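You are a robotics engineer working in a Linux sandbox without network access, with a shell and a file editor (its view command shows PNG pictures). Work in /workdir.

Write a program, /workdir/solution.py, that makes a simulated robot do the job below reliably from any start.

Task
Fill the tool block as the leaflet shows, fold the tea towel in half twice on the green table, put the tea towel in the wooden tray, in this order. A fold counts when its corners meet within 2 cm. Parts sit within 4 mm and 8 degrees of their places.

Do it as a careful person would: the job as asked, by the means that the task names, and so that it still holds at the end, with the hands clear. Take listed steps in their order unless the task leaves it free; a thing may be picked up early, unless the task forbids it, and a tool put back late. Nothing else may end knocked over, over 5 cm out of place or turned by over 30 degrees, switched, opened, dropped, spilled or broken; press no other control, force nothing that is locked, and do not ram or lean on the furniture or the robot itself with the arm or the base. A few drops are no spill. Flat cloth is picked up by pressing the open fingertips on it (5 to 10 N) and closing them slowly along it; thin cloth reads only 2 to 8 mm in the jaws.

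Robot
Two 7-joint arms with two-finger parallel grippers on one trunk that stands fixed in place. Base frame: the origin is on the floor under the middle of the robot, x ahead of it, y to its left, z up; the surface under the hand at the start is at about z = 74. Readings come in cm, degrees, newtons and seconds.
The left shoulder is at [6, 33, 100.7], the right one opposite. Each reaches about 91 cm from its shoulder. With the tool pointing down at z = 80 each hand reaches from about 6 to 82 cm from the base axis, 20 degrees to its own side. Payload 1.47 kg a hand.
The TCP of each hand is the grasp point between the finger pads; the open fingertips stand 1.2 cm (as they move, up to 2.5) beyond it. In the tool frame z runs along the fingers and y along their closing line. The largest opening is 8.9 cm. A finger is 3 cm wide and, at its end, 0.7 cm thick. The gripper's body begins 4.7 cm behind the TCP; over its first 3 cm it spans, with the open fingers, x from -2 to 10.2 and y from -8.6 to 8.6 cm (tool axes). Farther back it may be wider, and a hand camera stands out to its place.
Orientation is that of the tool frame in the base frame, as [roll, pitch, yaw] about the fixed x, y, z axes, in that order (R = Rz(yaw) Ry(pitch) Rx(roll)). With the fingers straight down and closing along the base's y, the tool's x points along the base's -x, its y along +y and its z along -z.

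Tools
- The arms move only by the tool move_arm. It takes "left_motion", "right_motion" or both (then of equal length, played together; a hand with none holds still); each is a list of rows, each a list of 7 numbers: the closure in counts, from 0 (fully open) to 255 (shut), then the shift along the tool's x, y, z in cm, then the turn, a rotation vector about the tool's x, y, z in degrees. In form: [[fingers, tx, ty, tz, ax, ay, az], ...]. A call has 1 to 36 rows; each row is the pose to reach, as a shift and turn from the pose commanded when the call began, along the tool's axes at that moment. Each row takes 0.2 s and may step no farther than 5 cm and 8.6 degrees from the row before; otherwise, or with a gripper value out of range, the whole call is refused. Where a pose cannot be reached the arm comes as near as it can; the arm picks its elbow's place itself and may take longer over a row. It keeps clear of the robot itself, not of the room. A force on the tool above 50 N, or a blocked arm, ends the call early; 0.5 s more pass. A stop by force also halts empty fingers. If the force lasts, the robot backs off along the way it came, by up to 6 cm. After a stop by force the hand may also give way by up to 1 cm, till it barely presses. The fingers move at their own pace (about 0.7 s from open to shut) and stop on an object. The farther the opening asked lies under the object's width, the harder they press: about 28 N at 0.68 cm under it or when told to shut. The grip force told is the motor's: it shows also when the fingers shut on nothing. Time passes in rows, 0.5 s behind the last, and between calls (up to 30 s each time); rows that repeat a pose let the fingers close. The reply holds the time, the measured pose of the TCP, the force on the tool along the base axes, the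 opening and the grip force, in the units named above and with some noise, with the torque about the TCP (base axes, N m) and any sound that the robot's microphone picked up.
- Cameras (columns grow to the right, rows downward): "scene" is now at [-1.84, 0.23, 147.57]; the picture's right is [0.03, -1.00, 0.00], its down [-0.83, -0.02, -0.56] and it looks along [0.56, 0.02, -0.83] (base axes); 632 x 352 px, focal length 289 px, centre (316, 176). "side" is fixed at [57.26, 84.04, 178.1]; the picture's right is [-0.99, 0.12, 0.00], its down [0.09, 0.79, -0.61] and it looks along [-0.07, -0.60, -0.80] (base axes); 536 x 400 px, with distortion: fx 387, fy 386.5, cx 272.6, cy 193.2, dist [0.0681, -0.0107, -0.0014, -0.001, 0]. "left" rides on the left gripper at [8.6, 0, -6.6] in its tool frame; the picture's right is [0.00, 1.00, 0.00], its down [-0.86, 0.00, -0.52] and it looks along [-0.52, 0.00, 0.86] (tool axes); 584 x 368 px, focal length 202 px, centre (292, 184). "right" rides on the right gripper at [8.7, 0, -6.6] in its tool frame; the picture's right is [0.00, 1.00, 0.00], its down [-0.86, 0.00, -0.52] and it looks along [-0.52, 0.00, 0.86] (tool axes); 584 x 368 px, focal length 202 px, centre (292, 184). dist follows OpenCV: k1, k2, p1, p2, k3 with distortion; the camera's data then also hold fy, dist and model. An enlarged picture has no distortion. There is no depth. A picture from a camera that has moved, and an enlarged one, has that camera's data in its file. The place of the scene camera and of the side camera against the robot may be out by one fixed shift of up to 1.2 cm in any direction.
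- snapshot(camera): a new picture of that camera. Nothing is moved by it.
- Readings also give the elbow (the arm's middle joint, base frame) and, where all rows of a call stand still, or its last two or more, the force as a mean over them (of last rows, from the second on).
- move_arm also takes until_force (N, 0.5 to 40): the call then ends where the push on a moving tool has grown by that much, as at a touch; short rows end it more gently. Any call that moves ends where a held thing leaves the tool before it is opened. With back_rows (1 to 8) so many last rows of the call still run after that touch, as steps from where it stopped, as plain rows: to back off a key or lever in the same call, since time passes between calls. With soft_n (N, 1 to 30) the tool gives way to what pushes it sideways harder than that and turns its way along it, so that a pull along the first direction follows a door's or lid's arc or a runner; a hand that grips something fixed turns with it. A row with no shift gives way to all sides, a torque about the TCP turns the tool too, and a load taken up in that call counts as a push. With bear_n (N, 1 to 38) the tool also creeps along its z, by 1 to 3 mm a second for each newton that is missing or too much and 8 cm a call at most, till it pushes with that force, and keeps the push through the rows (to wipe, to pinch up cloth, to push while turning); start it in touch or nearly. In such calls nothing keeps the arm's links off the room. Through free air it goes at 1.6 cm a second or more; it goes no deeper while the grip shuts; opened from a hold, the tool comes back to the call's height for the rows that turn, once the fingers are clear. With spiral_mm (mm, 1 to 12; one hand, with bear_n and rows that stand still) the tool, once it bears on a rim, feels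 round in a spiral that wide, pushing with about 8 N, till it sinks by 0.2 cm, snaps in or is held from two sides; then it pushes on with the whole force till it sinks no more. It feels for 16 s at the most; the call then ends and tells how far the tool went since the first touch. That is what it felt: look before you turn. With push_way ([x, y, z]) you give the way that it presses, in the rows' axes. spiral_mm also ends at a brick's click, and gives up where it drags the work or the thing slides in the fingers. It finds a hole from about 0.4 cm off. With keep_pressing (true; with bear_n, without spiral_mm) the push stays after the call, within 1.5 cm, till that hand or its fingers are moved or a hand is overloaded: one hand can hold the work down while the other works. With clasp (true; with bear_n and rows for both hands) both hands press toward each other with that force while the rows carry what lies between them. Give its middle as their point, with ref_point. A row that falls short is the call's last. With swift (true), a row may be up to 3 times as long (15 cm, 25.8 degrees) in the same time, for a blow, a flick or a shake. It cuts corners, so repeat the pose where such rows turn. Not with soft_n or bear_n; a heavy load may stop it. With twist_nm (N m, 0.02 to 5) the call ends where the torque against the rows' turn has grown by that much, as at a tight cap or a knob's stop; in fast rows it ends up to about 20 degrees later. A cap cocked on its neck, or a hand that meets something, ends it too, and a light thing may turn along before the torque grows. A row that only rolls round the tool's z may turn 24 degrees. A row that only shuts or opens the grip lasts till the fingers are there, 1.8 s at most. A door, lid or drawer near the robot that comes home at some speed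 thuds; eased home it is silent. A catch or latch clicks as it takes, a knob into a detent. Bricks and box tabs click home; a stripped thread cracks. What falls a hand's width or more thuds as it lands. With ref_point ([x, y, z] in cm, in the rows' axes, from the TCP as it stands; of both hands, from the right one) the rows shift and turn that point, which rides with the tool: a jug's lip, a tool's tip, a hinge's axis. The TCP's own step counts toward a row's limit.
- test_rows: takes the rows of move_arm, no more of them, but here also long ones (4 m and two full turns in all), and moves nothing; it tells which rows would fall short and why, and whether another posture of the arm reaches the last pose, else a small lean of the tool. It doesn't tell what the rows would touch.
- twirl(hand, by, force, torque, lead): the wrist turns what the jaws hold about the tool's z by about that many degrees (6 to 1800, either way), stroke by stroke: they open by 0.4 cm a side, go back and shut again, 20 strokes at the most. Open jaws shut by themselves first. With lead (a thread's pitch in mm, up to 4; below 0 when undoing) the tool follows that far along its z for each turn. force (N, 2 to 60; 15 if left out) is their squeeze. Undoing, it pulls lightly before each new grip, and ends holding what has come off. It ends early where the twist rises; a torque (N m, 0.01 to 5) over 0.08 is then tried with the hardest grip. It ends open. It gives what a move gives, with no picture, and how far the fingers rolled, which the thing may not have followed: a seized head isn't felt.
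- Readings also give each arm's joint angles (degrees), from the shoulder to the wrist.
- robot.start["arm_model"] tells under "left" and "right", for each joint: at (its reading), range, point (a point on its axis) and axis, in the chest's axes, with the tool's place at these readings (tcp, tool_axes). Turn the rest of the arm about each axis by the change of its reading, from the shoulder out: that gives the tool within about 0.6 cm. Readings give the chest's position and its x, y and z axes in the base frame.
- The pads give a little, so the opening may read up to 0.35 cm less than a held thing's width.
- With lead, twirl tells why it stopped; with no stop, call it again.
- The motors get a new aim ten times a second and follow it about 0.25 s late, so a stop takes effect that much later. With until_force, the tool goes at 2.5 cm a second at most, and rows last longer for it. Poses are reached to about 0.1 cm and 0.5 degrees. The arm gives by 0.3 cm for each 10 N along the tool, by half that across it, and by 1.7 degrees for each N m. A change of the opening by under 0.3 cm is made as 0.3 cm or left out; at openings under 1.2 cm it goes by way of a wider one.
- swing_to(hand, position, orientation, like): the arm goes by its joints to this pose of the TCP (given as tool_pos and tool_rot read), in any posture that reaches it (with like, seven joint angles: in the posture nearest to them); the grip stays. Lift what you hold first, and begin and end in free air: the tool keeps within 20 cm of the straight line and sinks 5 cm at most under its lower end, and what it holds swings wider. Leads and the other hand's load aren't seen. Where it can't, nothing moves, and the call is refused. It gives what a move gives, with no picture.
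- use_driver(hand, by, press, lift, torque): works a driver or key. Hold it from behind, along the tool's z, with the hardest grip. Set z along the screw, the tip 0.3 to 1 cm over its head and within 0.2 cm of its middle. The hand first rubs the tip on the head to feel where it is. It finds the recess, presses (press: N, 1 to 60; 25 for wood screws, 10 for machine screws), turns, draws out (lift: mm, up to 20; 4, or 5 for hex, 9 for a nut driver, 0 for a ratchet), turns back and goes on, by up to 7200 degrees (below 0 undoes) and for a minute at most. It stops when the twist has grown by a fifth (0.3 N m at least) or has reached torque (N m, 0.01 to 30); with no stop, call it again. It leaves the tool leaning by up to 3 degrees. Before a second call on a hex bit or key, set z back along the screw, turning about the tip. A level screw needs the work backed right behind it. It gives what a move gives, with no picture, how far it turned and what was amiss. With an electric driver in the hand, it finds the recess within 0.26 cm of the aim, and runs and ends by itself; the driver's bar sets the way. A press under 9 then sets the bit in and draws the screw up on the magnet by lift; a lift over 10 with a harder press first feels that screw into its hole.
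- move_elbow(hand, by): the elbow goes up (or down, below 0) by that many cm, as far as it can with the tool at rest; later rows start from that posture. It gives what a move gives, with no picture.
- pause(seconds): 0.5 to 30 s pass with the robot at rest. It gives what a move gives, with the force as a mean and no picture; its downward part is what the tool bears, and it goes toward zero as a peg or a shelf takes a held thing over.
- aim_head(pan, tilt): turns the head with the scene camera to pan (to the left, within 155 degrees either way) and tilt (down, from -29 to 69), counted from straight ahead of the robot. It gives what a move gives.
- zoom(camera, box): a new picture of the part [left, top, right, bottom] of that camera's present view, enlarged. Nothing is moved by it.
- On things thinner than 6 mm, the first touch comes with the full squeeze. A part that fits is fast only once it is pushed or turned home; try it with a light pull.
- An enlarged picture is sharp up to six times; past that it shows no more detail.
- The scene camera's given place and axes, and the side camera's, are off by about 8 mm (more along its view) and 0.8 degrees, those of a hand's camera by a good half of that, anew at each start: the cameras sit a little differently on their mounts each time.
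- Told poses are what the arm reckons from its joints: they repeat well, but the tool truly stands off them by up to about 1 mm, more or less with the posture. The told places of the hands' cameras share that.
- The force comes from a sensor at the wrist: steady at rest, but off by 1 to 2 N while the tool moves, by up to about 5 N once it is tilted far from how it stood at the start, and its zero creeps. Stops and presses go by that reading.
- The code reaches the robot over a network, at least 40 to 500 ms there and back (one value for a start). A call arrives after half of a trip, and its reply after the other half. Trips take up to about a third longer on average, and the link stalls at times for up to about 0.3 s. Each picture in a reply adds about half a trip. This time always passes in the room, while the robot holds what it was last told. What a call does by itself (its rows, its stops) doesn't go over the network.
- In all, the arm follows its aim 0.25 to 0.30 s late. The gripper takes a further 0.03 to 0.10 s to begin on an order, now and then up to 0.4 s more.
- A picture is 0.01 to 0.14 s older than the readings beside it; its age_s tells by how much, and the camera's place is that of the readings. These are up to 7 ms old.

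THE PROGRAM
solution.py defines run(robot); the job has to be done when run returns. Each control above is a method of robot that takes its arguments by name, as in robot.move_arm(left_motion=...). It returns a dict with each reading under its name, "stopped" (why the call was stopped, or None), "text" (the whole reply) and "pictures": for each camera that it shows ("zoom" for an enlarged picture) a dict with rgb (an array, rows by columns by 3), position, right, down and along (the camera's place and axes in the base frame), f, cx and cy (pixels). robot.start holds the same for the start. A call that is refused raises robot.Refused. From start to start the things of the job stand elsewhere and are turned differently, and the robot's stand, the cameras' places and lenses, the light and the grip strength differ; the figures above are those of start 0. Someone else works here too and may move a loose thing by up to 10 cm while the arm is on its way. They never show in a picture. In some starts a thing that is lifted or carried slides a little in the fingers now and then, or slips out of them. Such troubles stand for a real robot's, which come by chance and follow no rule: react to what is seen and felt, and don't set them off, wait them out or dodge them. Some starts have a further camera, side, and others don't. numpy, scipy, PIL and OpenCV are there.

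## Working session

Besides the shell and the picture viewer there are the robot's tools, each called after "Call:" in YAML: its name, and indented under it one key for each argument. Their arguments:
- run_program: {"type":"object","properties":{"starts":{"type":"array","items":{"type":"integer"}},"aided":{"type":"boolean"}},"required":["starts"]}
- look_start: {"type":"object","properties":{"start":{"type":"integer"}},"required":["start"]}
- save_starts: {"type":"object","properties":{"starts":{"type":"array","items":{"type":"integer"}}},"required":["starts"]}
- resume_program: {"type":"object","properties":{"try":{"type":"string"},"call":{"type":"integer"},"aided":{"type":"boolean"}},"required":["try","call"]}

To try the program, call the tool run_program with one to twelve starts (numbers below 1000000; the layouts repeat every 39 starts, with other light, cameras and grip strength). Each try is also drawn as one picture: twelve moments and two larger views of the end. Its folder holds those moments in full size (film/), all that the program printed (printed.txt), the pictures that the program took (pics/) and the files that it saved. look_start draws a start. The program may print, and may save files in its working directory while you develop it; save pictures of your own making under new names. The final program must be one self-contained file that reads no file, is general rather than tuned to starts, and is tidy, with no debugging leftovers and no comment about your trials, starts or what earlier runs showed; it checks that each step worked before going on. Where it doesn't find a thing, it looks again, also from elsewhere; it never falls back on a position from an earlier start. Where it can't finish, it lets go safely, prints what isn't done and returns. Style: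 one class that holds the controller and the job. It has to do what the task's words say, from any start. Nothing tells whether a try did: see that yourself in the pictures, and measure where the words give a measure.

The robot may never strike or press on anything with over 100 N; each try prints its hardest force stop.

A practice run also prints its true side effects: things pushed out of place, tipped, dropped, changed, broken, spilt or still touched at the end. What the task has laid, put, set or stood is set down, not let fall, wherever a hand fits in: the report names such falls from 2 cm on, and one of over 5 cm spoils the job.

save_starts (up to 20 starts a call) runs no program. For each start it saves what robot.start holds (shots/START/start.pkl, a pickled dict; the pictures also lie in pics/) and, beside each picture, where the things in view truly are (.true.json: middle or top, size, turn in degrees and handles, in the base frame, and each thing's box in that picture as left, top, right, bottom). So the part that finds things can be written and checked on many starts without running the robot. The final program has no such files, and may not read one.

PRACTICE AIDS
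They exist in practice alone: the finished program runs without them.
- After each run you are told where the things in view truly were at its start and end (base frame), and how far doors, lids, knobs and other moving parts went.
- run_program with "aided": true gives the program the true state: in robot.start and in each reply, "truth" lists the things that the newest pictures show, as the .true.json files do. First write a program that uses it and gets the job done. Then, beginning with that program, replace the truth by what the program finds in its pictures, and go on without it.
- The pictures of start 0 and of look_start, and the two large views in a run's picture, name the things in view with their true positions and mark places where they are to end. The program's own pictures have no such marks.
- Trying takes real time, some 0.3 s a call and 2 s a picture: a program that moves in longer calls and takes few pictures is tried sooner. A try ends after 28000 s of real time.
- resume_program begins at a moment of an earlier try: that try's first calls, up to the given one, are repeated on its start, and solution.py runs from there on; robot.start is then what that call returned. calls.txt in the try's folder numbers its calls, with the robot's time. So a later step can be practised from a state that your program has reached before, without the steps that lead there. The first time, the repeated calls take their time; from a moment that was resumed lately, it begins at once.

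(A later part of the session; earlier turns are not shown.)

```bash
cd /workdir && cat src/a_head.py src/e_job.py src/z_tail.py
```

```text
"""Fill the tool block, fold the tea towel twice and lay it in the wooden tray.

Lengths are in cm and angles in degrees (joint angles in radians). Places are in the base frame,
unless they are said to be in the hand's frame or in a thing's own. A hand pose is a pair
(position, rotation matrix); the pose of a thing that stands on the table is (x, y, yaw).
"""
from functools import lru_cache, partial
from itertools import compress, islice, product
from types import SimpleNamespace as Record

import cv2
import numpy as np
from scipy import ndimage
from scipy.optimize import least_squares
from scipy.spatial.transform import Rotation

X, Y, Z = np.eye(3)
DOWN = np.diag([-1.0, 1.0, -1.0])
HANDS = ("left", "right")
OTHER = {"left": "right", "right": "left"}
FULL_OPENING = 8.9
LIFT = 2.5
LINK_RADIUS = 7.0
STRETCHED = np.radians(36)
TABLE = 74.0
TABLE_SIZE = (78.0, 118.0)

# The leaflet: each part goes into the hole with the ring of its own colour. First the tools,
# handle down and flat heads in line with the row, then the vials, cap up.
TOOLS = {"red": "spade", "blue": "rake", "yellow": "tamper", "purple": "brush", "pink": "dibber"}
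VIALS = {"grey": "gravel vial", "orange": "sand vial", "black": "charcoal vial",
         "white": "chalk vial", "brown": "bark vial"}
NAMES = {**TOOLS, **VIALS}
FLAT_HEADS = ("red", "blue", "purple")
TOOL = Record(radius=0.75, length=15.2, handle=8.5, hole_depth=3.2, ring=1.385, row=2.65,
              hover=5.0, release=1.3)
VIAL = Record(radius=1.5, length=6.0, cap_radius=1.35, cap=1.2, hole_depth=1.6, ring=2.09, row=-1.75,
              hover=5.5, release=0.55)
KIND = {**dict.fromkeys(TOOLS, TOOL), **dict.fromkeys(VIALS, VIAL)}
BLOCK_SIZE = np.array([24.0, 9.2, 4.0])
HOLES = {colour: np.array([4.7 * (i % 5 - 2), kind.row, BLOCK_SIZE[2]])
         for i, (colour, kind) in enumerate(KIND.items())}
LEAFLET_SIZE = np.array([19.3, 42.0, 26.5])
TRAY_SIZE = np.array([26.0, 20.0, 2.8])
TRAY_FLOOR = 0.5
TOWEL_SIZE = np.array([40.3, 28.1])

# Places from which a hand looks over the table: x, y, height above the table and yaw.
VIEWPOINTS = (("left", 42, 32, 28, 10), ("right", 38, -28, 32, -5), ("left", 56, 8, 26, -5),
              ("right", 56, -18, 26, 0), ("left", 36, 4, 34, -10), ("left", 56, 46, 26, 25),
              ("right", 54, -36, 26, -30), ("right", 66, -8, 24, 5), ("left", 40, 20, 24, 90),
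              ("right", 42, -8, 24, -90), ("left", 44, 40, 24, 170), ("right", 44, -20, 24, -170))

# Colours, with the table's green as the white balance: hue (None for greys) and its tolerance,
# range of saturation, range of log brightness against the table nearby.
COLOURS = {
    "green": (-131, 30, (0.13, 0.6), (-1.2, 0.6)),
    "red": (-5, 15, (0.44, 3.0), (-1.8, 0.7)),
    "blue": (126, 22, (0.28, 3.0), (-1.8, 0.8)),
    "yellow": (-79, 9, (0.50, 3.0), (-1.0, 0.9)),
    "purple": (62, 19, (0.28, 3.0), (-1.8, 0.8)),
    "pink": (25, 15, (0.22, 0.9), (-0.9, 1.0)),
    "orange": (-61, 10, (0.50, 1.8), (-0.6, 0.8)),
    "brown": (-36, 16, (0.20, 0.9), (-1.4, 0.08)),
    "grey": (None, 0, (-1, 0.11), (-0.25, 0.48)),
    "white": (None, 0, (-1, 0.11), (0.48, 2.0)),
    "black": (None, 0, (-1, 0.16), (-4.0, -0.25)),
    "wood": (-55, 14, (0.24, 0.9), (-1.3, 0.7)),
    "paper": (None, 0, (-1, 0.15), (0.0, 2.0)),
    "stripe": (-6, 26, (0.08, 1.0), (-0.6, 1.0)),
}
NEUTRAL = np.array([0.19, 0.22], np.float32)

# Views from above share one grid over everything within reach: rows along x, columns along y.
CELL = 0.25
GRID = np.stack(np.meshgrid(np.arange(15, 115, CELL), np.arange(-85, 75, CELL), indexing="ij"), axis=-1)


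# -------------------------------------------------------------------------------------- the job

class Job:
    """The controller of both arms, what they have seen on the table, and the steps of the job.

    A step that finds that it didn't work raises RuntimeError; the job then looks and tries anew.
    """

    def __init__(self, robot):
        self.robot, self.reading = robot, robot.start
        self.arms = {hand: arm_chain(robot.start, hand) for hand in HANDS}
        self.opening = {hand: self.width(hand) for hand in HANDS}
        self.lens = {hand: (robot.start["pictures"][hand]["position"] - self.pose(hand)[0]) @ self.pose(hand)[1]
                     for hand in HANDS}
        self.mount = {hand: np.zeros(6) for hand in HANDS}
        self.balance = dict.fromkeys(HANDS)
        self.load = dict.fromkeys(HANDS)
        self.seen = {}
        self.seated = set()
        self.failures = dict.fromkeys(KIND, 0)

    # ---------------------------------------------------------------------- readings and motion

    def pose(self, hand):
        axes = Rotation.from_euler("xyz", self.reading[f"{hand}_tool_rot"], degrees=True).as_matrix()
        return np.array(self.reading[f"{hand}_tool_pos"]), axes

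    def joints(self, hand):
        return np.radians([self.reading[f"{hand}_joint angles"]])

    def width(self, hand):
        return self.reading[f"{hand}_width"]

    def send(self, paths, **options):
        """One call of move_arm, with a row for each pose of the hands' paths."""
        motions = {}
        for hand, path in paths.items():
            position, axes = self.pose(hand)
            openings = np.broadcast_to(self.opening[hand], len(path))
            motions[f"{hand}_motion"] = [
                [round(255 * (1 - min(opening / FULL_OPENING, 1))), *((p - position) @ axes).tolist(),
                 *np.degrees(turn_between(axes, r) @ axes).tolist()] for (p, r), opening in zip(path, openings)]
            self.opening[hand] = float(openings[-1])
        self.reading = self.robot.move_arm(**motions, **options)
        return self.reading["stopped"]

    def move(self, hand, poses, step=4.0, **options):
        """Goes through the poses in straight lines; gives the reason if it was stopped."""
        path = [self.pose(hand)]
        for pose in poses:
            if norm(pose[0] - path[-1][0]) > 0.02 or norm(turn_between(path[-1][1], pose[1])) > 0.002:
                path += between(path[-1], pose, step, 6.5) + [pose]
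        for first in range(1, len(path), 22):
            rows = path[first:first + 22]
            if self.send({hand: rows + rows[-1:]}, **options):
                return self.reading["stopped"]
        return None

    def go(self, hand, poses, step=4.0, **options):
        """A move that has to get there."""
        stopped = self.move(hand, poses, step, **options)
        position, axes = self.pose(hand)
        if stopped or norm(position - poses[-1][0]) > 0.7 or norm(turn_between(axes, poses[-1][1])) > 0.05:
            raise RuntimeError(f"the {hand} hand didn't get through ({stopped or 'it fell short'})")

    def set_opening(self, hand, opening):
        if abs(opening - self.opening[hand]) > 0.01:
            self.opening[hand] = opening
            self.send({hand: [self.pose(hand)]})

    def obstacles(self, hand, without=()):
        """What this hand has to keep clear of."""
        bodies = [solid((60, 0, TABLE - 20), np.eye(3), (200, 200, 20), -0.3)]
        if "near edge" in self.seen:
            bodies.append(solid((self.where("near edge") + TABLE_SIZE[0] + 20, 0, 120), np.eye(3), (20, 200, 80)))
        if "right edge" in self.seen:
            bodies.append(solid((60, self.where("right edge") - 20, 120), np.eye(3), (200, 20, 80), 1.0))
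        for name, size, margin in (("block", BLOCK_SIZE, 0.0), ("tray", TRAY_SIZE, 1.0)):
            if name in self.seen and name not in without:
                pose = self.where(name)
                bodies.append(solid(place(pose, Z * size[2] / 2), turn(Z, pose[2]), size / 2, margin))
        if "leaflet" in self.seen:
            pose, (depth, width, height) = self.where("leaflet"), LEAFLET_SIZE
            for side in (-1, 1):
                axes = turn(Z, pose[2]) @ turn(Y, -side * np.degrees(np.arctan2(depth / 2, height)))
                half = (0.1, width / 2 + 0.7, np.hypot(depth / 2, height) / 2)
                bodies.append(solid(place(pose, (side * depth / 4, 0, height / 2)), axes, half, 0.7))
        for colour in KIND.keys() - set(without):
            if colour in self.seated:
                bodies += part_solids(colour, self.seat(colour), turn(Z, self.where("block")[2]))
            elif colour in self.seen:
                foot, axis = self.where(colour)
                bodies += part_solids(colour, foot, frame_along(axis), 0.1)
        if "other arm" in without:
            return bodies
        other = OTHER[hand]
        position, axes = self.pose(other)
        bodies.append(solid(position + axes @ (3, 0, -8), axes, (8, 8.6, 10.5), 2.0))
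        links = link_points(self.arms[other], self.joints(other))[0]
        return bodies + [solid(point, np.eye(3), (0, 0, 0), LINK_RADIUS + 2) for point in links[2:]]

    def path_is_safe(self, hand, path, bodies):
        """Whether the arm's links stay clear along a joint path, or at least come little nearer."""
        links = link_points(self.arms[hand], path)
        needed = min(LINK_RADIUS, clearance(links[:1], bodies, LINK_RADIUS) - 0.3)
        return clearance(links, bodies, LINK_RADIUS) >= needed

    def good_postures(self, hand, poses, bodies):
        """Joint angles at the first pose from which the arm can follow the others, best first."""
        arm = self.arms[hand]

        def merit(path):
            return ease(arm, path) - 2 * abs(path[0] - self.joints(hand)).max()

        for path in sorted(postures(arm, poses), key=merit, reverse=True):
            if clearance(link_points(arm, path), bodies, LINK_RADIUS + 1) > LINK_RADIUS + 0.7:
                yield path[0]

    def can_follow(self, hand, poses, without=()):
        bodies = self.obstacles(hand, [*without, "other arm"])
        return next(self.good_postures(hand, poses, bodies), None) is not None

    def route_to(self, hand, goal, then, bodies):
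        """A clear route to the goal that lets the arm go on through then, and the ease of it all."""
        start = self.pose(hand)
        for route in islice(free_routes(start, goal, self.width(hand), bodies, self.load[hand]), 6):
            for path in follow(self.arms[hand], self.joints(hand), [start, *route]):
                for onward in follow(self.arms[hand], path[-1:], [goal, *then]):
                    if self.path_is_safe(hand, np.vstack([path, onward]), bodies):
                        return route, ease(self.arms[hand], onward)
        return None, -np.inf

    def travel(self, hand, goal, then=()):
        """Takes the hand to the goal through free air, in a posture that can go on through then."""
        bodies = self.obstacles(hand)
        route, merit = self.route_to(hand, goal, then, bodies)
        if route and merit < 45 and not self.load[hand]:
            best = max((ease(self.arms[hand], path) for path in postures(self.arms[hand], [goal, *then])), default=0)
            wanting = merit < best - 15
        else:
            wanting = route is None
        if wanting:
            self.change_posture(hand, goal, then, bodies)
            route = self.route_to(hand, goal, then, bodies)[0]
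        if route is None:
            raise RuntimeError(f"the {hand} hand has no clear way")
        self.go(hand, route, 3.0 if self.load[hand] else 4.5)

    def change_posture(self, hand, goal, then, bodies):
        """Swings the arm, high above the table, into a posture that suits the goal, if it can."""
        start, rest = self.pose(hand), perch(goal)
        for spot in (perch(start), shifted(start, max(TABLE + 24 - start[0][2], 0) * Z)):
            route = self.route_to(hand, spot, (), bodies)[0]
            if route:
                self.go(hand, route, 4.5)
                break
        else:
            return
        for route in islice(free_routes(rest, goal, self.width(hand), bodies, self.load[hand]), 4):
            for posture in self.good_postures(hand, [rest, *route, *then], bodies):
                line = np.linspace(self.joints(hand)[0], posture, 25)
                poses = list(zip(*forward(self.arms[hand], line)[:2]))
                if self.path_is_safe(hand, line, bodies) and hand_clearance(poses, self.width(hand), bodies, self.load[hand]) > 2:
                    self.swing(hand, rest, posture)
                    return

    def swing(self, hand, pose, posture):
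        angles = Rotation.from_matrix(pose[1]).as_euler("xyz", degrees=True)
        self.reading = self.robot.swing_to(hand=hand, position=pose[0].tolist(), orientation=angles.tolist(),
                                           like=np.degrees(posture).tolist())
        if self.reading["stopped"]:
            raise RuntimeError(f"the {hand} arm was stopped in its swing ({self.reading['stopped']})")

    def park(self, hand):
        side = self.arms[hand].side
        spot = np.array([34.0, 36.0 * side, TABLE + 30])
        if norm(self.pose(hand)[0] - spot) > 1:
            self.travel(hand, (spot, hand_axes(30 * side)))

    # ----------------------------------------------------------------------------------- looking

    def eye(self, hand):
        position, axes = self.pose(hand)
        return position + axes @ self.lens[hand]

    def calibrate(self, hand):
        """Finds how the hand's camera really sits, from the open fingers in its picture."""
        self.set_opening(hand, FULL_OPENING)
        for box in ([117, 130, 467, 350], [92, 110, 492, 362], [0, 0, 584, 368]):
            raw = self.robot.zoom(camera=hand, box=box)["pictures"]["zoom"]
            pic = develop(raw, self.eye(hand), np.zeros(6), self.balance[hand])
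            mount = fit_mount(pic, self.pose(hand), self.width(hand))
            if mount is not None:
                self.mount[hand] = mount
                return True
        return False

    def picture(self, hand, raw=None):
        """A picture of the hand's camera, with the robot and the leaflet marked as not free."""
        raw = raw or self.robot.snapshot(camera=hand)["pictures"][hand]
        pic = develop(raw, self.eye(hand), self.mount[hand], self.balance[hand])
        self.balance[hand] = pic.balance
        for seen_hand in HANDS:
            position, axes = self.pose(seen_hand)
            pieces = hand_pieces(round(self.width(seen_hand), 1))
            for piece in pieces[:-3] if seen_hand == hand else pieces:
                pic.free *= 1 - silhouette(pic, position + piece @ axes.T, 0.1 if seen_hand == hand else 1.0)
        links = link_points(self.arms[OTHER[hand]], self.joints(OTHER[hand]))[0]
        for ends in zip(links, links[1:]):
            pic.free *= 1 - silhouette(pic, np.array(ends), LINK_RADIUS)
        return pic

    def where(self, name):
        return self.seen[name].place

    def seat(self, colour):
        """Where the part's foot stands when it is home in its hole."""
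        return place(self.where("block"), HOLES[colour] - KIND[colour].hole_depth * Z)

    def remember(self, name, found, doubt, moved=False):
        """Keeps a sighting, unless an earlier one, still believed, was much surer."""
< truncated lines 300-367 >
...colour in TOOLS}
        ground = np.ones_like(pic.free) if anywhere else colour_map(pic, "green")
        found.update({colour: (foot, Z) for colour, foot in find_vials(pic, loose, allowed, ground).items()})
        for colour in loose:
            if colour in self.seen and shows_bare_table(pic, colour, *self.where(colour)):
                del self.seen[colour]
            if found.get(colour):
                self.remember(colour, found[colour], max(norm(found[colour][0] - pic.origin), 25))
        return {colour for colour in found if found[colour] and self.where(colour) is found[colour]}

    def missing(self):
        held = {load.colour for load in self.load.values() if load}
        wanted = ["near edge", "right edge", "leaflet", "block", "tray", "towel", *KIND]
        return [name for name in wanted if name not in self.seen.keys() | self.seated | held]

    def survey(self, least=0):
        """Looks from one place after another, so many at the least, till nothing is missing."""
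        for count, (hand, x, y, height, yaw) in enumerate(VIEWPOINTS):
            if count >= least and not self.missing():
                return
            goal = np.array([x, y, TABLE + height]), hand_axes(yaw)
            if self.load[hand]:
                continue
            if abs(self.pose(OTHER[hand])[0][1] - y) < 36:
                self.park(OTHER[hand])
            self.set_opening(hand, 0.0)
            try:
                self.travel(hand, goal)
            except RuntimeError as trouble:
                print(f"Leaving out a viewpoint: {trouble}.")
            pic = self.picture(hand)
            self.note_furniture(pic, hand)
            self.note_parts(pic, anywhere=count >= 6)

    # ------------------------------------------------------------------------- planning for parts

    def ways_to_hole(self, load):
        """Ways to seat the load: the hand's poses above the hole, at home, drawn back and off."""
        lean, row = upright_lean(load), wrap(self.where("block")[2] - 90, 180)
        bodies = self.obstacles("left", [load.colour, "other arm"])
        opening = 2 * KIND[load.colour].radius + KIND[load.colour].release
        if not -25 < lean < 60:
            return
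        for aside in (0, 180) if load.colour in FLAT_HEADS else (0, -10, 10, -20, 20, 180):
            home = pose_for(load, self.seat(load.colour), row + aside, lean)
            way = [shifted(home, (KIND[load.colour].hole_depth + 4.5) * Z), home, shifted(home, -6 * home[1][:, 2])]
            if (hand_clearance(way[:2], 2 * KIND[load.colour].radius, bodies) > 0.05
                    and hand_clearance(way[1:], opening, bodies) > -0.1):
                yield way + [(way[-1][0] - 4 * X + 3 * Z, hand_axes(row + aside, min(lean, 10)))]

    def ways_aside(self, hand, load, origin):
        """Ways to set the load down on a free spot from which the left hand takes it easily."""
        kind, bodies = KIND[load.colour], self.obstacles(hand, [load.colour, "other arm"])
        spots = np.c_[GRID[::8, ::8].reshape(-1, 2), np.full(GRID[::8, ::8].size // 2, TABLE)]
        reach = np.linalg.norm((spots - self.arms["left"].points[0])[:, :2], axis=1)
        spots = spots[self.open_table(spots, 3.5) & (reach > 28) & (reach < 69) & (np.linalg.norm(spots - origin, axis=1) > 4)]
        room = np.min([distance_to(body, spots + 2 * Z) for body in bodies[1:]], axis=0)
        cost = np.linalg.norm(spots - origin, axis=1) - 4 * np.minimum(room, 7)
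        for spot in spots[np.argsort(cost)][room[np.argsort(cost)] > 3.5][:60:3]:
            if kind is VIAL:
                foot, axis, lean = spot, Z, upright_lean(load)
                yaws = heading(spot - self.arms[hand].points[0]) + np.array([0, -30, 30, -70, 70])
            else:
                foot, axis = spot + Z * kind.radius - 6 * Y, Y
                lean = wrap(upright_lean(load) - 90, 180)
                yaws = [90 - heading(hand_axes(0, lean) @ load.axis)]
                if not self.open_table([foot, foot + kind.length * axis], 1.5).all():
                    continue
            if next(self.takings("left", load.colour, foot, axis, self.ways_to_hole), None) is None:
                continue
            for yaw in yaws:
                home = pose_for(load, foot, yaw, lean)
                way = [shifted(home, 3 * Z), home, shifted(home, kind.hover * Z)]
                if hand_clearance(way, 2 * kind.radius + 1.5, bodies[1:]) > 0.6:
                    yield way

    def takings(self, hand, colour, foot, axis, ways):
        """Grasps of a part, roomiest first, each with the poses that go on through one of ways(load)."""
        kind, bodies, shoulder = KIND[colour], self.obstacles(hand, [colour, "other arm"]), self.arms[hand].points[0]
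        grasps, onward = [], {}
        for yaw, lean in grasp_angles(colour, axis, heading(foot - shoulder)):
            pose = grasp_pose(colour, foot, axis, yaw, lean)
            if norm(pose[0] - 24.7 * pose[1][:, 2] - shoulder) < 72:
                grasps.append((yaw, lean, pose))
        for spare, needed in ((1.9, 0.7), (1.3, 0.3), (0.8, 0.0)):
            for yaw, lean, pose in grasps:
                hover, opening = shifted(pose, kind.hover * Z), 2 * kind.radius + spare
                if lean in onward and not onward[lean] or hand_clearance([hover, pose], opening, bodies[1:]) < needed:
                    continue
                load = load_of(colour, pose, foot, axis)
                if lean not in onward:
                    onward[lean] = list(islice(ways(load), 3))
                for way in onward[lean]:
                    yield Record(hand=hand, colour=colour, yaw=yaw, lean=lean, opening=opening, load=load,
                                 poses=[hover, pose, shifted(pose, LIFT * Z)], way=way)

    def plan(self, colour, aside=False):
        """A way to take the part and seat it, or else to set it aside; None if there is none."""
        foot, axis = self.where(colour)
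        hands = sorted(HANDS, key=lambda hand: norm(foot - self.arms[hand].points[0]) - 12 * (hand == "left"))
        for hand in hands if aside else ["left"]:
            bodies = self.obstacles(hand, [colour, "other arm"])
            ways = partial(self.ways_aside, hand, origin=foot) if aside else self.ways_to_hole
            for plan in islice(self.takings(hand, colour, foot, axis, ways), 40):
                if not self.can_follow(hand, plan.poses + plan.way, [colour]):
                    continue
                for route in islice(free_routes(plan.poses[-1], plan.way[0], 2 * KIND[colour].radius, bodies, plan.load), 2):
                    if self.can_follow(hand, plan.poses + route + plan.way, [colour]):
                        plan.poses, plan.aside = plan.poses + route + plan.way, aside
                        return plan
        return None

    # -------------------------------------------------------------------------- filling the block

    def make_room(self, hand, poses):
        """Parks the other hand if it is anywhere near these poses."""
        other = self.pose(OTHER[hand])[0]
        if min(norm((pose[0] - other)[:2]) for pose in dense([self.pose(hand), *poses], 5, 180)) < 42:
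            self.park(OTHER[hand])

    def pick(self, plan):
        hand, colour, kind = plan.hand, plan.colour, KIND[plan.colour]
        planned_axis = self.where(colour)[1]
        self.make_room(hand, plan.poses)
        self.rise(hand)
        self.set_opening(hand, plan.opening)
        self.travel(hand, plan.poses[0], plan.poses[1:])
        if colour not in self.note_parts(self.picture(hand), colour):
            self.seen.pop(colour, None)
            raise RuntimeError(f"the {NAMES[colour]} isn't where it was seen")
        foot, axis = self.where(colour)
        lying = axis[2] < 0.7
        yaw = plan.yaw + (wrap(heading(axis) - heading(planned_axis)) if lying else 0)
        grasp = grasp_pose(colour, foot, axis, yaw, plan.lean)
        hover = shifted(grasp, kind.hover * Z)
        if (norm(grasp[0] - plan.poses[1][0]) > 1.5 or abs(yaw - plan.yaw) > 8
                or hand_clearance([hover, grasp], plan.opening, self.obstacles(hand, [colour])[1:]) < 0):
            return
        self.go(hand, [hover])
        self.go(hand, [shifted(grasp, 0.6 * Z * lying)], 0.5, until_force=4)
        if lying:
            self.move(hand, [shifted(grasp, -0.9 * Z)], 0.15, until_force=4)
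            self.move(hand, [shifted(self.pose(hand), 0.12 * Z)])
        self.set_opening(hand, 2 * kind.radius + 0.4)
        self.set_opening(hand, 0.0)
        del self.seen[colour]
        if abs(self.width(hand) - 2 * kind.radius) > 0.35:
            self.set_opening(hand, plan.opening)
            raise RuntimeError(f"the fingers didn't close on the {NAMES[colour]}")
        self.load[hand] = load_of(colour, self.pose(hand), foot, axis)
        self.load[hand].aside = plan.aside
        self.go(hand, [shifted(self.pose(hand), LIFT * Z)], 1.0)

    def rise(self, hand):
        """Lifts a hand that is down among the things straight up."""
        if self.pose(hand)[0][2] < TABLE + 5:
            self.move(hand, [shifted(self.pose(hand), 4 * Z)], 1.0, until_force=8)

    def measure_load(self, pic, hand):
        """Finds how the part sits in the fingers now."""
        (position, axes), load = self.pose(hand), self.load[hand]
        foot, axis, share = fit_part(pic, load.colour, position + axes @ load.foot, axes @ load.axis,
                                     axes, (0.3, 0.08, 0.3, 3))
        if share > 0.4:
            load.foot, load.axis = (foot - position) @ axes, axis @ axes

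    def choose_way(self, hand, ways):
        return next((way for way in islice(ways, 12) if self.can_follow(hand, way)), None)

    def insert(self, way):
        """Carries the left hand's load over its hole, aims it by sight, sets it in and lets go."""
        hand, load = "left", self.load["left"]
        colour, kind = load.colour, KIND[load.colour]
        aside = heading(way[1][1] @ Y) - 90 - self.where("block")[2]
        self.make_room(hand, way)
        self.travel(hand, way[0], way[1:])
        for _ in range(4):
            pic = self.picture(hand)
            self.measure_load(pic, hand)
            if not self.note_block(pic, hand):
                raise RuntimeError("the block isn't in sight")
            home = pose_for(load, self.seat(colour), self.where("block")[2] + aside, upright_lean(load))
            above = shifted(home, (kind.hole_depth + 0.7) * Z)
            miss = above[0] - self.pose(hand)[0]
            if norm(miss[:2]) > 2:
                return
            self.go(hand, [shifted(above, max(-miss[2], 0) * Z), above], 1.0, until_force=5)
            if norm(miss) < 0.25:
                break
        self.move(hand, [shifted(home, -0.7 * Z)], 0.3, until_force=5)
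        if self.pose(hand)[0][2] > home[0][2] + 0.6:
            self.move(hand, [shifted(above, 1.5 * Z)], 1.0)
            raise RuntimeError(f"the {NAMES[colour]} didn't go into its hole")
        self.let_go(hand, 2 * kind.radius + kind.release)
        self.move(hand, [shifted(self.pose(hand), -6 * home[1][:, 2])], 1.5)
        if not self.is_seated(self.picture(hand), colour):
            raise RuntimeError(f"the {NAMES[colour]} doesn't stand in its hole")
        self.seated.add(colour)

    def let_go(self, hand, opening):
        self.set_opening(hand, opening)
        self.load[hand] = None

    def is_seated(self, pic, colour):
        seat = self.seat(colour)
        foot, axis, share = fit_part(pic, colour, seat, Z, hand_axes(self.where("block")[2] - 90), (0.2, 0.2, 0.5, 1))
        return share > 0.3 and norm(foot - seat) < 0.7

    def set_aside(self, hand, way):
        load = self.load[hand]
        kind = KIND[load.colour]
        self.make_room(hand, way)
        self.travel(hand, way[0], way[1:])
        self.measure_load(self.picture(hand), hand)
        self.move(hand, [shifted(way[1], -0.8 * Z)], 0.3, until_force=4)
        position, axes = self.pose(hand)
        self.let_go(hand, 2 * kind.radius + 1.5)
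        self.remember(load.colour, (position + axes @ load.foot, axes @ load.axis), 40)
        self.go(hand, [shifted((position, axes), kind.hover * Z)], 1.5)

    def deliver(self, hand):
        """Seats the load; where that can't be done from this grasp, sets it down for another."""
        load = self.load[hand]
        way = None if load.aside else self.choose_way(hand, self.ways_to_hole(load))
        if way:
            return self.insert(way)
        position, axes = self.pose(hand)
        way = self.choose_way(hand, self.ways_aside(hand, load, position + axes @ load.foot))
        if way is None:
            raise RuntimeError(f"there is no free spot for the {NAMES[load.colour]}")
        return self.set_aside(hand, way)

    def next_plan(self):
        """The plan for the next part, or for one that stands in its way."""
        due = [colour for colour in (TOOLS if TOOLS.keys() - self.seated else VIALS) if colour in self.seen]
        due.sort(key=lambda colour: norm(self.where(colour)[0] - self.seat("yellow")))
        near = [colour for colour in KIND if colour in self.seen and colour not in due
                and any(norm(self.where(colour)[0] - self.where(other)[0]) < 12 for other in due)]
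        for aside, colours in ((False, due), (True, due + near)):
            for colour in colours:
                plan = self.plan(colour, aside)
                if plan:
                    return plan
        raise RuntimeError("no part that is due can be taken")

    def fill_block(self):
        troubles = 0
        for _ in range(150):
            if len(self.seated) == len(KIND):
                return
            try:
                carrying = [hand for hand in HANDS if self.load[hand]]
                if carrying:
                    self.deliver(carrying[0])
                else:
                    self.survey()
                    self.pick(self.next_plan())
            except (RuntimeError, self.robot.Refused) as trouble:
                print(f"Trying again: {trouble}.")
                troubles += 1
                if troubles > 20:
                    break
                self.check_loads()
        raise RuntimeError("the block isn't filled")

    def check_loads(self):
        for hand, load in self.load.items():
            if load and self.width(hand) < 2 * KIND[load.colour].radius - 0.6:
                self.load[hand] = None

    def look_round(self):
        for hand in HANDS:
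            self.calibrate(hand)
        pictures = {hand: self.picture(hand, self.robot.start["pictures"][hand]) for hand in HANDS}
        for hand, pic in pictures.items():
            self.note_furniture(pic, hand)
        for pic in pictures.values():
            self.note_parts(pic)
        self.survey(4)

    def run(self):
        self.look_round()
        self.fill_block()


def run(robot):
    Job(robot).run()
```

```bash
cd /workdir && sed -n 220,296p src/e_job.py; cat src/b_geo.py
```

```text
        return place(self.where("block"), HOLES[colour] - KIND[colour].hole_depth * Z)

    def remember(self, name, found, doubt, moved=False):
        """Keeps a sighting, unless an earlier one, still believed, was much surer."""
        if found is not None and (moved or name not in self.seen or doubt < 1.3 * self.seen[name].doubt):
            self.seen[name] = Record(place=found, doubt=doubt)

    def without_parts(self, pic, hand):
        """The picture with the seated parts and the hand's load marked as not free."""
        clouds = [part_points(colour, self.seat(colour), Z) for colour in self.seated]
        if self.load[hand]:
            (position, axes), load = self.pose(hand), self.load[hand]
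            clouds.append(position + part_points(load.colour, load.foot, load.axis) @ axes.T)
        return covered(pic, clouds, 0.1)

    def note_block(self, pic, hand):
        """Finds the block where it was, else anywhere in the picture; tells whether it did."""
        pose, moved = None, False
        if "block" in self.seen:
            pose = fit_block(self.without_parts(pic, hand), self.where("block"))
        if pose is None:
            pose = search_block(pic, partial(self.before_leaflet, pic))
            pose = None if pose is None else fit_block(pic, pose)
            moved = pose is not None and "block" in self.seen and norm((pose - self.where("block"))[:2]) > 2
        if pose is None:
            return False
        self.remember("block", pose, max(norm(place(pose, Z) - pic.origin), 28), moved)
        return True

    def before_leaflet(self, pic, points):
        """Which points on the table the leaflet doesn't hide in this picture."""
        points = np.asarray(points)[..., :2]
        if "leaflet" not in self.seen or not points.size:
            return np.ones(points.shape[:-1], bool)
        pose = self.where("leaflet")
        hidden = silhouette(pic, place(pose, leaflet_points()), 0.5).astype(np.float32)
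        pixels = project(pic, np.concatenate([points, np.full_like(points[..., :1], TABLE + 2)], axis=-1))
        return (sample(hidden, pixels) < 0.5) | ((points - pose[:2]) @ turn(Z, pose[2])[:2, 0] < -LEAFLET_SIZE[0] / 2)

    def open_table(self, points, margin=0.5, towel=True):
        """Which points lie on the table, clear of the block, the tray, the leaflet and the towel."""
        points = np.asarray(points)
        good = np.ones(points.shape[:-1], bool)
        for axis, name in enumerate(("near edge", "right edge")):
            if name in self.seen:
                good &= abs(points[..., axis] - self.where(name) - TABLE_SIZE[axis] / 2) < TABLE_SIZE[axis] / 2 - margin + 2
        sizes = {"block": BLOCK_SIZE, "tray": TRAY_SIZE, "leaflet": LEAFLET_SIZE, "towel": TOWEL_SIZE}
        for name in sizes.keys() & self.seen.keys() - (set() if towel else {"towel"}):
            good &= ~within_footprint(self.where(name)[:3], sizes[name], points, margin)
        return good

    def note_furniture(self, pic, hand):
        for name, edge in zip(("near edge", "right edge"), find_table(pic)):
            if edge is not None and (name not in self.seen or edge < self.where(name)):
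                self.remember(name, edge, 1)
        if "near edge" in self.seen:
            pose, score = find_leaflet(pic, self.where("near edge"))
            self.remember("leaflet", pose, 1.5 / max(score, 0.01) ** 3, score > 0.65)
        self.note_block(pic, hand)
        tray = find_tray(pic, self.where("block") if "block" in self.seen else None)
        if tray is not None:
            self.remember("tray", tray, norm(place(tray, Z) - pic.origin))
        self.remember("towel", *find_towel(pic, lambda p: self.before_leaflet(pic, p) & self.open_table(p, 0, False)))

    def note_parts(self, pic, expected=None, anywhere=False):
        """Takes over what the picture shows of the loose parts; gives the colours that it found."""
        def allowed(points):
            return self.open_table(points, -0.3, towel=not anywhere) & self.before_leaflet(pic, points)

        held = {load.colour for load in self.load.values() if load}
        loose = [colour for colour in KIND if colour not in self.seated | held]
        found = {colour: find_tool(pic, colour, allowed) for colour in loose if colour in TOOLS}
        ground = np.ones_like(pic.free) if anywhere else colour_map(pic, "green")
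        found.update({colour: (foot, Z) for colour, foot in find_vials(pic, loose, allowed, ground).items()})
        for colour in loose:
            if colour in self.seen and shows_bare_table(pic, colour, *self.where(colour)):
                del self.seen[colour]


# ------------------------------------------------------------------------------------- geometry

def unit(v):
    v = np.asarray(v, float)
    return v / (np.linalg.norm(v, axis=-1, keepdims=True) + 1e-12)


def norm(v):
    return float(np.linalg.norm(v))


def turn(axis, degrees):
    return Rotation.from_rotvec(unit(axis) * np.radians(degrees)).as_matrix()


def turn_between(a, b):
    """The rotation vector (radians, base axes) that takes orientation a to b."""
    return cv2.Rodrigues(b @ a.T)[0].ravel()


def heading(v):
    return float(np.degrees(np.arctan2(v[1], v[0])))


def wrap(angle, period=360):
    return (angle + period / 2) % period - period / 2


def hand_axes(yaw, lean=0.0):
    """Fingers down; at yaw 0 the camera is on the robot's side, and the wrist leans its way."""
    return turn(Z, yaw) @ turn(Y, -lean) @ DOWN


def shifted(pose, shift):
    return pose[0] + shift, pose[1]


def between(a, b, step, degrees, count=None):
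    """Poses on the straight way from a (left out) to b."""
    spin = turn_between(a[1], b[1])
    count = count or int(max(norm(b[0] - a[0]) / step, np.degrees(norm(spin)) / degrees)) + 1
    return [(a[0] + (b[0] - a[0]) * t, cv2.Rodrigues(spin * t)[0] @ a[1])
            for t in np.arange(1, count + 1) / count]


def place(pose, own):
    """Points of a thing that stands on the table, from its own frame to the base frame."""
    return np.asarray(own, float) @ turn(Z, pose[2]).T + [pose[0], pose[1], TABLE]


def within_footprint(pose, size, points, margin=0.0):
    own = (np.asarray(points)[..., :2] - pose[:2]) @ turn(Z, pose[2])[:2, :2]
    return (abs(own) < size[:2] / 2 + margin).all(axis=-1)


def box_corners(size):
    return np.array(list(product((-0.5, 0.5), (-0.5, 0.5), (0, 1)))) * size


def solid(centre, axes, half, margin=0.0, round_=False):
    """An obstacle: a box, or a cylinder about its third axis."""
    return Record(centre=np.asarray(centre, float), axes=axes, half=np.asarray(half, float),
                  margin=margin, round=round_, extent=norm(half) + margin)


def distance_to(body, points):
    own = abs((points - body.centre) @ body.axes)
    if body.round:
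        out = np.stack([np.hypot(own[..., 0], own[..., 1]), own[..., 2]], axis=-1) - body.half[1:]
    else:
        out = own - body.half
    return np.linalg.norm(np.maximum(out, 0), axis=-1) + np.minimum(out.max(axis=-1), 0) - body.margin


def frame_along(axis):
    """Axes whose third is the given one and whose first is level."""
    flat = unit(np.cross(axis, Z)) if abs(axis[2]) < 0.99 else unit(np.cross(Y, axis))
    return np.stack([flat, np.cross(axis, flat), axis], axis=1)


def part_solids(colour, foot, frame, margin=0.0):
    kind, axis = KIND[colour], frame[:, 2]
    if kind is VIAL:
        spans = [(0, kind.length - kind.cap, kind.radius, None), (0, kind.length, kind.cap_radius, None)]
    else:
        head = (1.2, 0.35) if colour in FLAT_HEADS else (0.7, None)
        spans = [(0, kind.handle, kind.radius, None), (kind.handle, 12, 0.4, None), (11.6, kind.length, *head)]
    return [solid(foot + axis * (a + b) / 2, frame, (r, thick or r, (b - a) / 2), margin, thick is None)
            for a, b, r, thick in spans]


def fingertip(width):
    """How far the fingertips stand beyond the TCP at this opening."""
    return np.sqrt(5.5 ** 2 - (np.clip(width, 0, FULL_OPENING) / 2 - 0.85) ** 2) - 3.02


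@lru_cache(maxsize=None)
def hand_pieces(width):
    """Points on the hand's convex pieces, in its own frame; the last three are its camera."""
    t, w = fingertip(width), width / 2
    wide, bend = 5.5 + 0.35 * width, t - 7 - 0.11 * width
    finger = [((-1.55, 1.55, w, w + 0.7, t), (-1.6, 1.6, w, w + 0.7, t - 4.3)),
              ((-1.0, 1.0, w + 0.7, w + 1.3, t - 0.9), (-1.0, 1.0, w + 0.7, w + 1.3, t - 4.3)),
              ((-1.5, 1.5, w + 0.5, w + 1.7, t - 3.7), (-1.5, 1.5, w + 0.5, w + 2.0, t - 5.1)),
              ((-1.5, 1.5, w + 0.5, w + 2.0, t - 5.1), (-1.5, 1.5, 1.3, 2.7, -7.6)),
              ((-0.7, 0.7, w + 0.8, w + 2.0, t - 4.1), (-0.7, 0.7, wide - 1.8, wide, bend)),
              ((-0.7, 0.7, wide - 1.8, wide, bend), (-0.7, 0.7, 3.0, 5.2, -9.0))]
    shapes = [[(x0, x1, side * y0, side * y1, z) for x0, x1, y0, y1, z in piece]
              for side in (-1, 1) for piece in finger]
    shapes += [((-2.4, 2.4, -5.2, 5.2, -4.7), (-3.7, 3.7, -5.0, 5.0, -15.0)),
               ((-3.8, 3.8, -5.3, 5.3, -15.0), (-3.8, 3.8, -5.3, 5.3, -18.0)),
               ((9.0, 10.2, -1.5, 1.5, -6.1), (7.2, 11.2, -1.5, 1.5, -8.0)),
               ((7.2, 11.2, -1.5, 1.5, -8.0), (8.2, 9.4, -1.5, 1.5, -10.1)),
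               ((7.6, 9.2, -0.6, 0.6, -8.6), (2.8, 4.4, -0.6, 0.6, -12.3))]
    pieces = []
    for ends in shapes:
        corners = np.array([[[(x, y, e[4]) for x in e[:2]] for y in e[2:4]] for e in ends])
        counts = [int(np.linalg.norm(np.diff(corners, axis=k), axis=-1).max() / 0.9) + 2 for k in range(3)]
        points = ndimage.zoom(corners, [n / 2 for n in counts] + [1], order=1, mode="nearest")
        shell = np.ones(counts, bool)
        shell[1:-1, 1:-1, 1:-1] = False
        pieces.append(points[shell])
    return pieces


def finger_outline(width):
    """The edges of the fingertips that a hand's camera sees against the background."""
    t, rows = fingertip(width), []
    lines = (((1.0, 0, t), (-1.0, 0, t), (0, -1, 0), 10),
             ((-1.49, 0, t - 0.6), (-1.49, 0, t - 2.8), (0, -1, 0), 10),
             ((1.54, 0.7, t - 1.1), (1.54, 0.7, t - 0.5), (0, 1, 0), 6),
             ((1.54, 0.58, t - 0.1), (1.54, 0.38, t - 0.1), (1, 0, 1), 5))
    for side, (a, b, out, count) in product((-1, 1), lines):
        for point in np.linspace(a, b, count) + Y * width / 2:
            rows.append(np.array([point, unit(np.subtract(b, a)), out]) * (1, side, 1))
    return np.moveaxis(rows, 1, 0)


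def arc_outline(centre, frame, radius, angles, bulge=0.0):
    """Points, tangents and outward ways of an arc about the frame's third axis."""
    a = np.radians(angles)[:, None]
    out = np.cos(a) * frame[:, 0] + np.sin(a) * frame[:, 1]
    return np.array([centre + radius * out, np.cross(frame[:, 2], out), out + bulge * frame[:, 2]])


def cylinder_outline(eye, foot, axis, radius, length, sides, ends=(0.0, 0.0), span=70):
    """A cylinder's outline from eye: its sides at the given heights, then both its ends."""
    height = (eye - foot) @ axis
    toward = eye - foot - height * axis
    frame = np.stack([unit(toward), np.cross(axis, unit(toward)), axis], axis=1)
    graze = np.degrees(np.arccos(min(1.0, radius / max(norm(toward), 1e-6))))
    rim = arc_outline(foot, frame, radius, np.array([-graze, graze]))
    pieces = [np.array([rim[0] + s * axis, [axis, axis], rim[2]]) for s in sides]
    for level, way, chamfer in ((0.0, -1, ends[0]), (length, 1, ends[1])):
        middle = 180 if (height - level) * way > 0 else 0
        angles = middle + np.linspace(-span, span, 15)
        pieces.append(arc_outline(foot + level * axis, frame, radius - chamfer, angles, way))
    return np.concatenate(pieces, axis=1)


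# ------------------------------------------------------------------------------------- pictures

def develop(raw, eye, mount, balance=None):
    """A picture taken from eye, with its camera corrected by mount, and its hue, saturation and brightness."""
    axes = np.array([raw["right"], raw["down"], raw["along"]], float)
    pic = Record(origin=eye + mount[:3] @ axes, f=raw["f"], maps={}, views={},
                 axes=Rotation.from_rotvec(mount[3:], degrees=True).as_matrix() @ axes,
                 centre=np.array([raw["cx"], raw["cy"]]) - 0.5)
    pic.rgb = cv2.GaussianBlur(raw["rgb"].astype(np.float32), (0, 0), 0.6) + 2
    pic.free = np.ones(pic.rgb.shape[:2], np.float32)
    r, g, b = np.moveaxis(pic.rgb, 2, 0)
    green = (g > 1.08 * r) & (g > 1.12 * b) & (r > 0.7 * b) & (g > 35)
    if green.mean() > 0.05 or (balance is None and green.any()):
        balance = np.median(pic.rgb[green], axis=0)
    pic.balance = np.array([90.0, 105.0, 80.0]) if balance is None else balance
    pic.log = np.log(pic.rgb / pic.balance).astype(np.float32)
    chroma = pic.log[..., [0, 2]] - pic.log[..., 1:2] - NEUTRAL
    pic.hue = np.degrees(np.arctan2(chroma[..., 1], chroma[..., 0]))
    pic.saturation = np.linalg.norm(chroma, axis=2)
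    level = pic.log.mean(axis=2)
    lit = (green & (level > -0.7)).astype(np.float32)
    total, weight = (cv2.GaussianBlur(m[::8, ::8], (0, 0), min(pic.f / 70, 12)) for m in (level * lit, lit))
    pic.brightness = level - cv2.resize(total / (weight + 0.01), level.shape[::-1])
    return pic


def project(pic, points):
    d = (np.asarray(points, float) - pic.origin) @ pic.axes.T
    return pic.centre + pic.f * d[..., :2] / np.maximum(d[..., 2:], 0.01)


def sample(image, pixels):
    """Bilinear samples of an image at an array of pixel places; 0 outside it."""
    flat = np.clip(pixels.reshape(-1, 2), -9999, 9999).astype(np.float32)
    count = len(flat)
    flat = np.vstack([flat, np.zeros((1024 - count % 1024, 2), np.float32)]).reshape(-1, 1024, 2)
    out = cv2.remap(image, flat, None, cv2.INTER_LINEAR).reshape((-1,) + image.shape[2:])
    return out[:count].reshape(pixels.shape[:-1] + image.shape[2:])


def colour_map(pic, name):
    """How well each pixel matches a colour, from 0 to 1."""
    def within(value, limits, soft):
        return np.clip(0.5 + np.minimum(value - limits[0], limits[1] - value) / soft, 0, 1)

    if name not in pic.maps:
        hue, spread, saturation, brightness = COLOURS[name]
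        match = within(pic.saturation, saturation, 0.08) * within(pic.brightness, brightness, 0.2)
        if hue is not None:
            match *= within(wrap(pic.hue - hue), (-spread, spread), 0.6 * spread)
        pic.maps[name] = match.astype(np.float32)
    return pic.maps[name]


def silhouette(pic, points, grow=0.0):
    """The pixels that a convex body covers, grown by so many cm."""
    mask = np.zeros(pic.free.shape, np.uint8)
    depth = (points - pic.origin) @ pic.axes[2]
    if (depth > 1.5).sum() > 2:
        pixels = np.clip(project(pic, points[depth > 1.5]), -5000, 5000)
        hull = cv2.convexHull(np.round(pixels).astype(np.int32))
        cv2.fillConvexPoly(mask, hull, 1)
        cv2.polylines(mask, [hull], True, 1, int(min(2 * grow * pic.f / depth[depth > 1.5].mean(), 200)) + 1)
    return mask


def covered(pic, clouds, grow):
    """The same picture, with what convex bodies hide in it marked as not free."""
    free = pic.free.copy()
    for points in clouds:
        free *= 1 - silhouette(pic, points, grow)
    return Record(**{**vars(pic), "free": free})


def top_view(pic, image, height):
    """An image of the picture's size, laid out on GRID as if it all were at one height."""
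    if height not in pic.views:
        pic.views[height] = project(pic, np.dstack([GRID, np.full(GRID.shape[:2], TABLE + height)]))
    return sample(image, pic.views[height])


def blobs(mask, least_area):
    """The connected areas of a mask on GRID, largest first, each as its points."""
    count, labels, stats, _ = cv2.connectedComponentsWithStats(mask.astype(np.uint8))
    order = sorted(range(1, count), key=lambda k: -stats[k, 4])
    return [GRID[labels == k] for k in order if stats[k, 4] * CELL ** 2 >= least_area]


def bounding_box(points):
    """The least rectangle round the points: (x, y, heading of its long side), length, width."""
    (x, y), (a, b), angle = cv2.minAreaRect(points.astype(np.float32))
    return np.array([x, y, angle if a >= b else angle - 90]), max(a, b) + CELL, min(a, b) + CELL


def outline_pixels(pic, outline):
    """Where an outline's points lie in the picture, and the outward normals there."""
    points, tangents, outward = outline
    pixels = project(pic, points)
    along = unit(project(pic, points + 0.01 * tangents) - pixels)
    normal = np.stack([-along[..., 1], along[..., 0]], axis=-1)
    sign = np.sign(((project(pic, points + 0.01 * outward) - pixels) * normal).sum(axis=-1))
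    return pixels, normal * sign[..., None]


def fit_outline(pic, model, start, spread, reaches, inside, prior=None):
    """Fits the outline model(x) to the picture's edges, looking less far for them each round.

    inside(pixels) tells how much those pixels look like the thing, and x is expected within
    spread of the prior. Returns x and, for each of the outline's points, whether an edge is there.
    """
    x, spread = np.array(start, float), np.array(spread, float)
    prior = x.copy() if prior is None else prior
    for reach in reaches:
        outline = model(x)
        pixels, normal = outline_pixels(pic, outline)
        scale = pic.f / np.maximum((outline[0] - pic.origin) @ pic.axes[2], 1)
        half = np.maximum(reach * scale, 2.0)
        steps = np.linspace(-1, 1, int(np.clip(4 * half.max(), 9, 61))) * half[:, None]
        spots = pixels[:, None] + steps[..., None] * normal[:, None]
        side = normal[:, None] * np.clip(pic.f / 500, 0.8, 2.0)
        slope, jump = (np.linalg.norm(sample(image, spots + side) - sample(image, spots - side), axis=2)
                       for image in (pic.rgb, pic.log))
        look = inside(spots - 2.2 * side) * (1 - 0.8 * inside(spots + 2.2 * side))
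        free = np.minimum(sample(pic.free, spots + 3 * side), sample(pic.free, spots - 3 * side))
        score = slope * np.sqrt(look) * ((jump > 0.1) & (look > 0.25) & (free > 0.99))
        rows, best = np.arange(len(pixels)), np.clip(score.argmax(axis=1), 1, steps.shape[1] - 2)
        a, b, c = (slope[rows, best + k] for k in (-1, 0, 1))
        offset = np.clip(0.5 * (a - c) / np.minimum(a - 2 * b + c, -1e-6), -1.5, 1.5)
        edge = pixels + (steps[rows, best] + offset * (steps[:, 1] - steps[:, 0]))[:, None] * normal
        found, noise = score[rows, best] > 0, np.maximum(0.4, 0.12 * half)

        def misses(v):
            return ((project(pic, model(v)[0]) - edge) * normal).sum(axis=1) / noise

        def residuals(step):
            m = misses(x + step * spread)[found]
            return np.r_[np.sign(m) * np.sqrt(np.log1p(m ** 2)), (x - prior) / spread + step]

        x = x + spread * least_squares(residuals, np.zeros(len(x)), max_nfev=12).x
    return x, found & (abs(misses(x)) * noise < np.maximum(2.5 * noise, 0.09 * scale))


def fit_mount(pic, hand_pose, width):
    """How the hand's camera sits off its told place, from the fingers in its picture."""
    own = finger_outline(width)
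    outline = own @ hand_pose[1].T
    outline[0] += hand_pose[0]
    dark = np.clip((-0.3 - pic.log.mean(axis=2)) / 0.2, 0, 1) * (pic.saturation < 0.22)

    def model(x):
        spin = pic.axes.T @ Rotation.from_rotvec(x[3:], degrees=True).as_matrix() @ pic.axes
        return (outline[0] - pic.origin - x[:3] @ pic.axes) @ spin.T + pic.origin, outline[1], outline[2]

    shifts = np.array(list(product(*[np.arange(-r, r, 0.12) for r in (1.1, 1.1, 1.7)])))
    pixels = project(pic, outline[0] - (shifts @ pic.axes)[:, None])
    step = outline_pixels(pic, outline)[1] * pic.f / 80
    score = (sample(dark, pixels - step) - sample(dark, pixels + step)).mean(axis=1)
    x, found = fit_outline(pic, model, np.r_[shifts[score.argmax()], 0, 0, 0], (0.3, 0.3, 0.5, 0.08, 0.08, 0.3),
                           (0.2, 0.1, 0.05), lambda p: sample(dark, p), np.zeros(6))
    return x if score.max() > 0.55 and found.mean() > 0.65 else None
```

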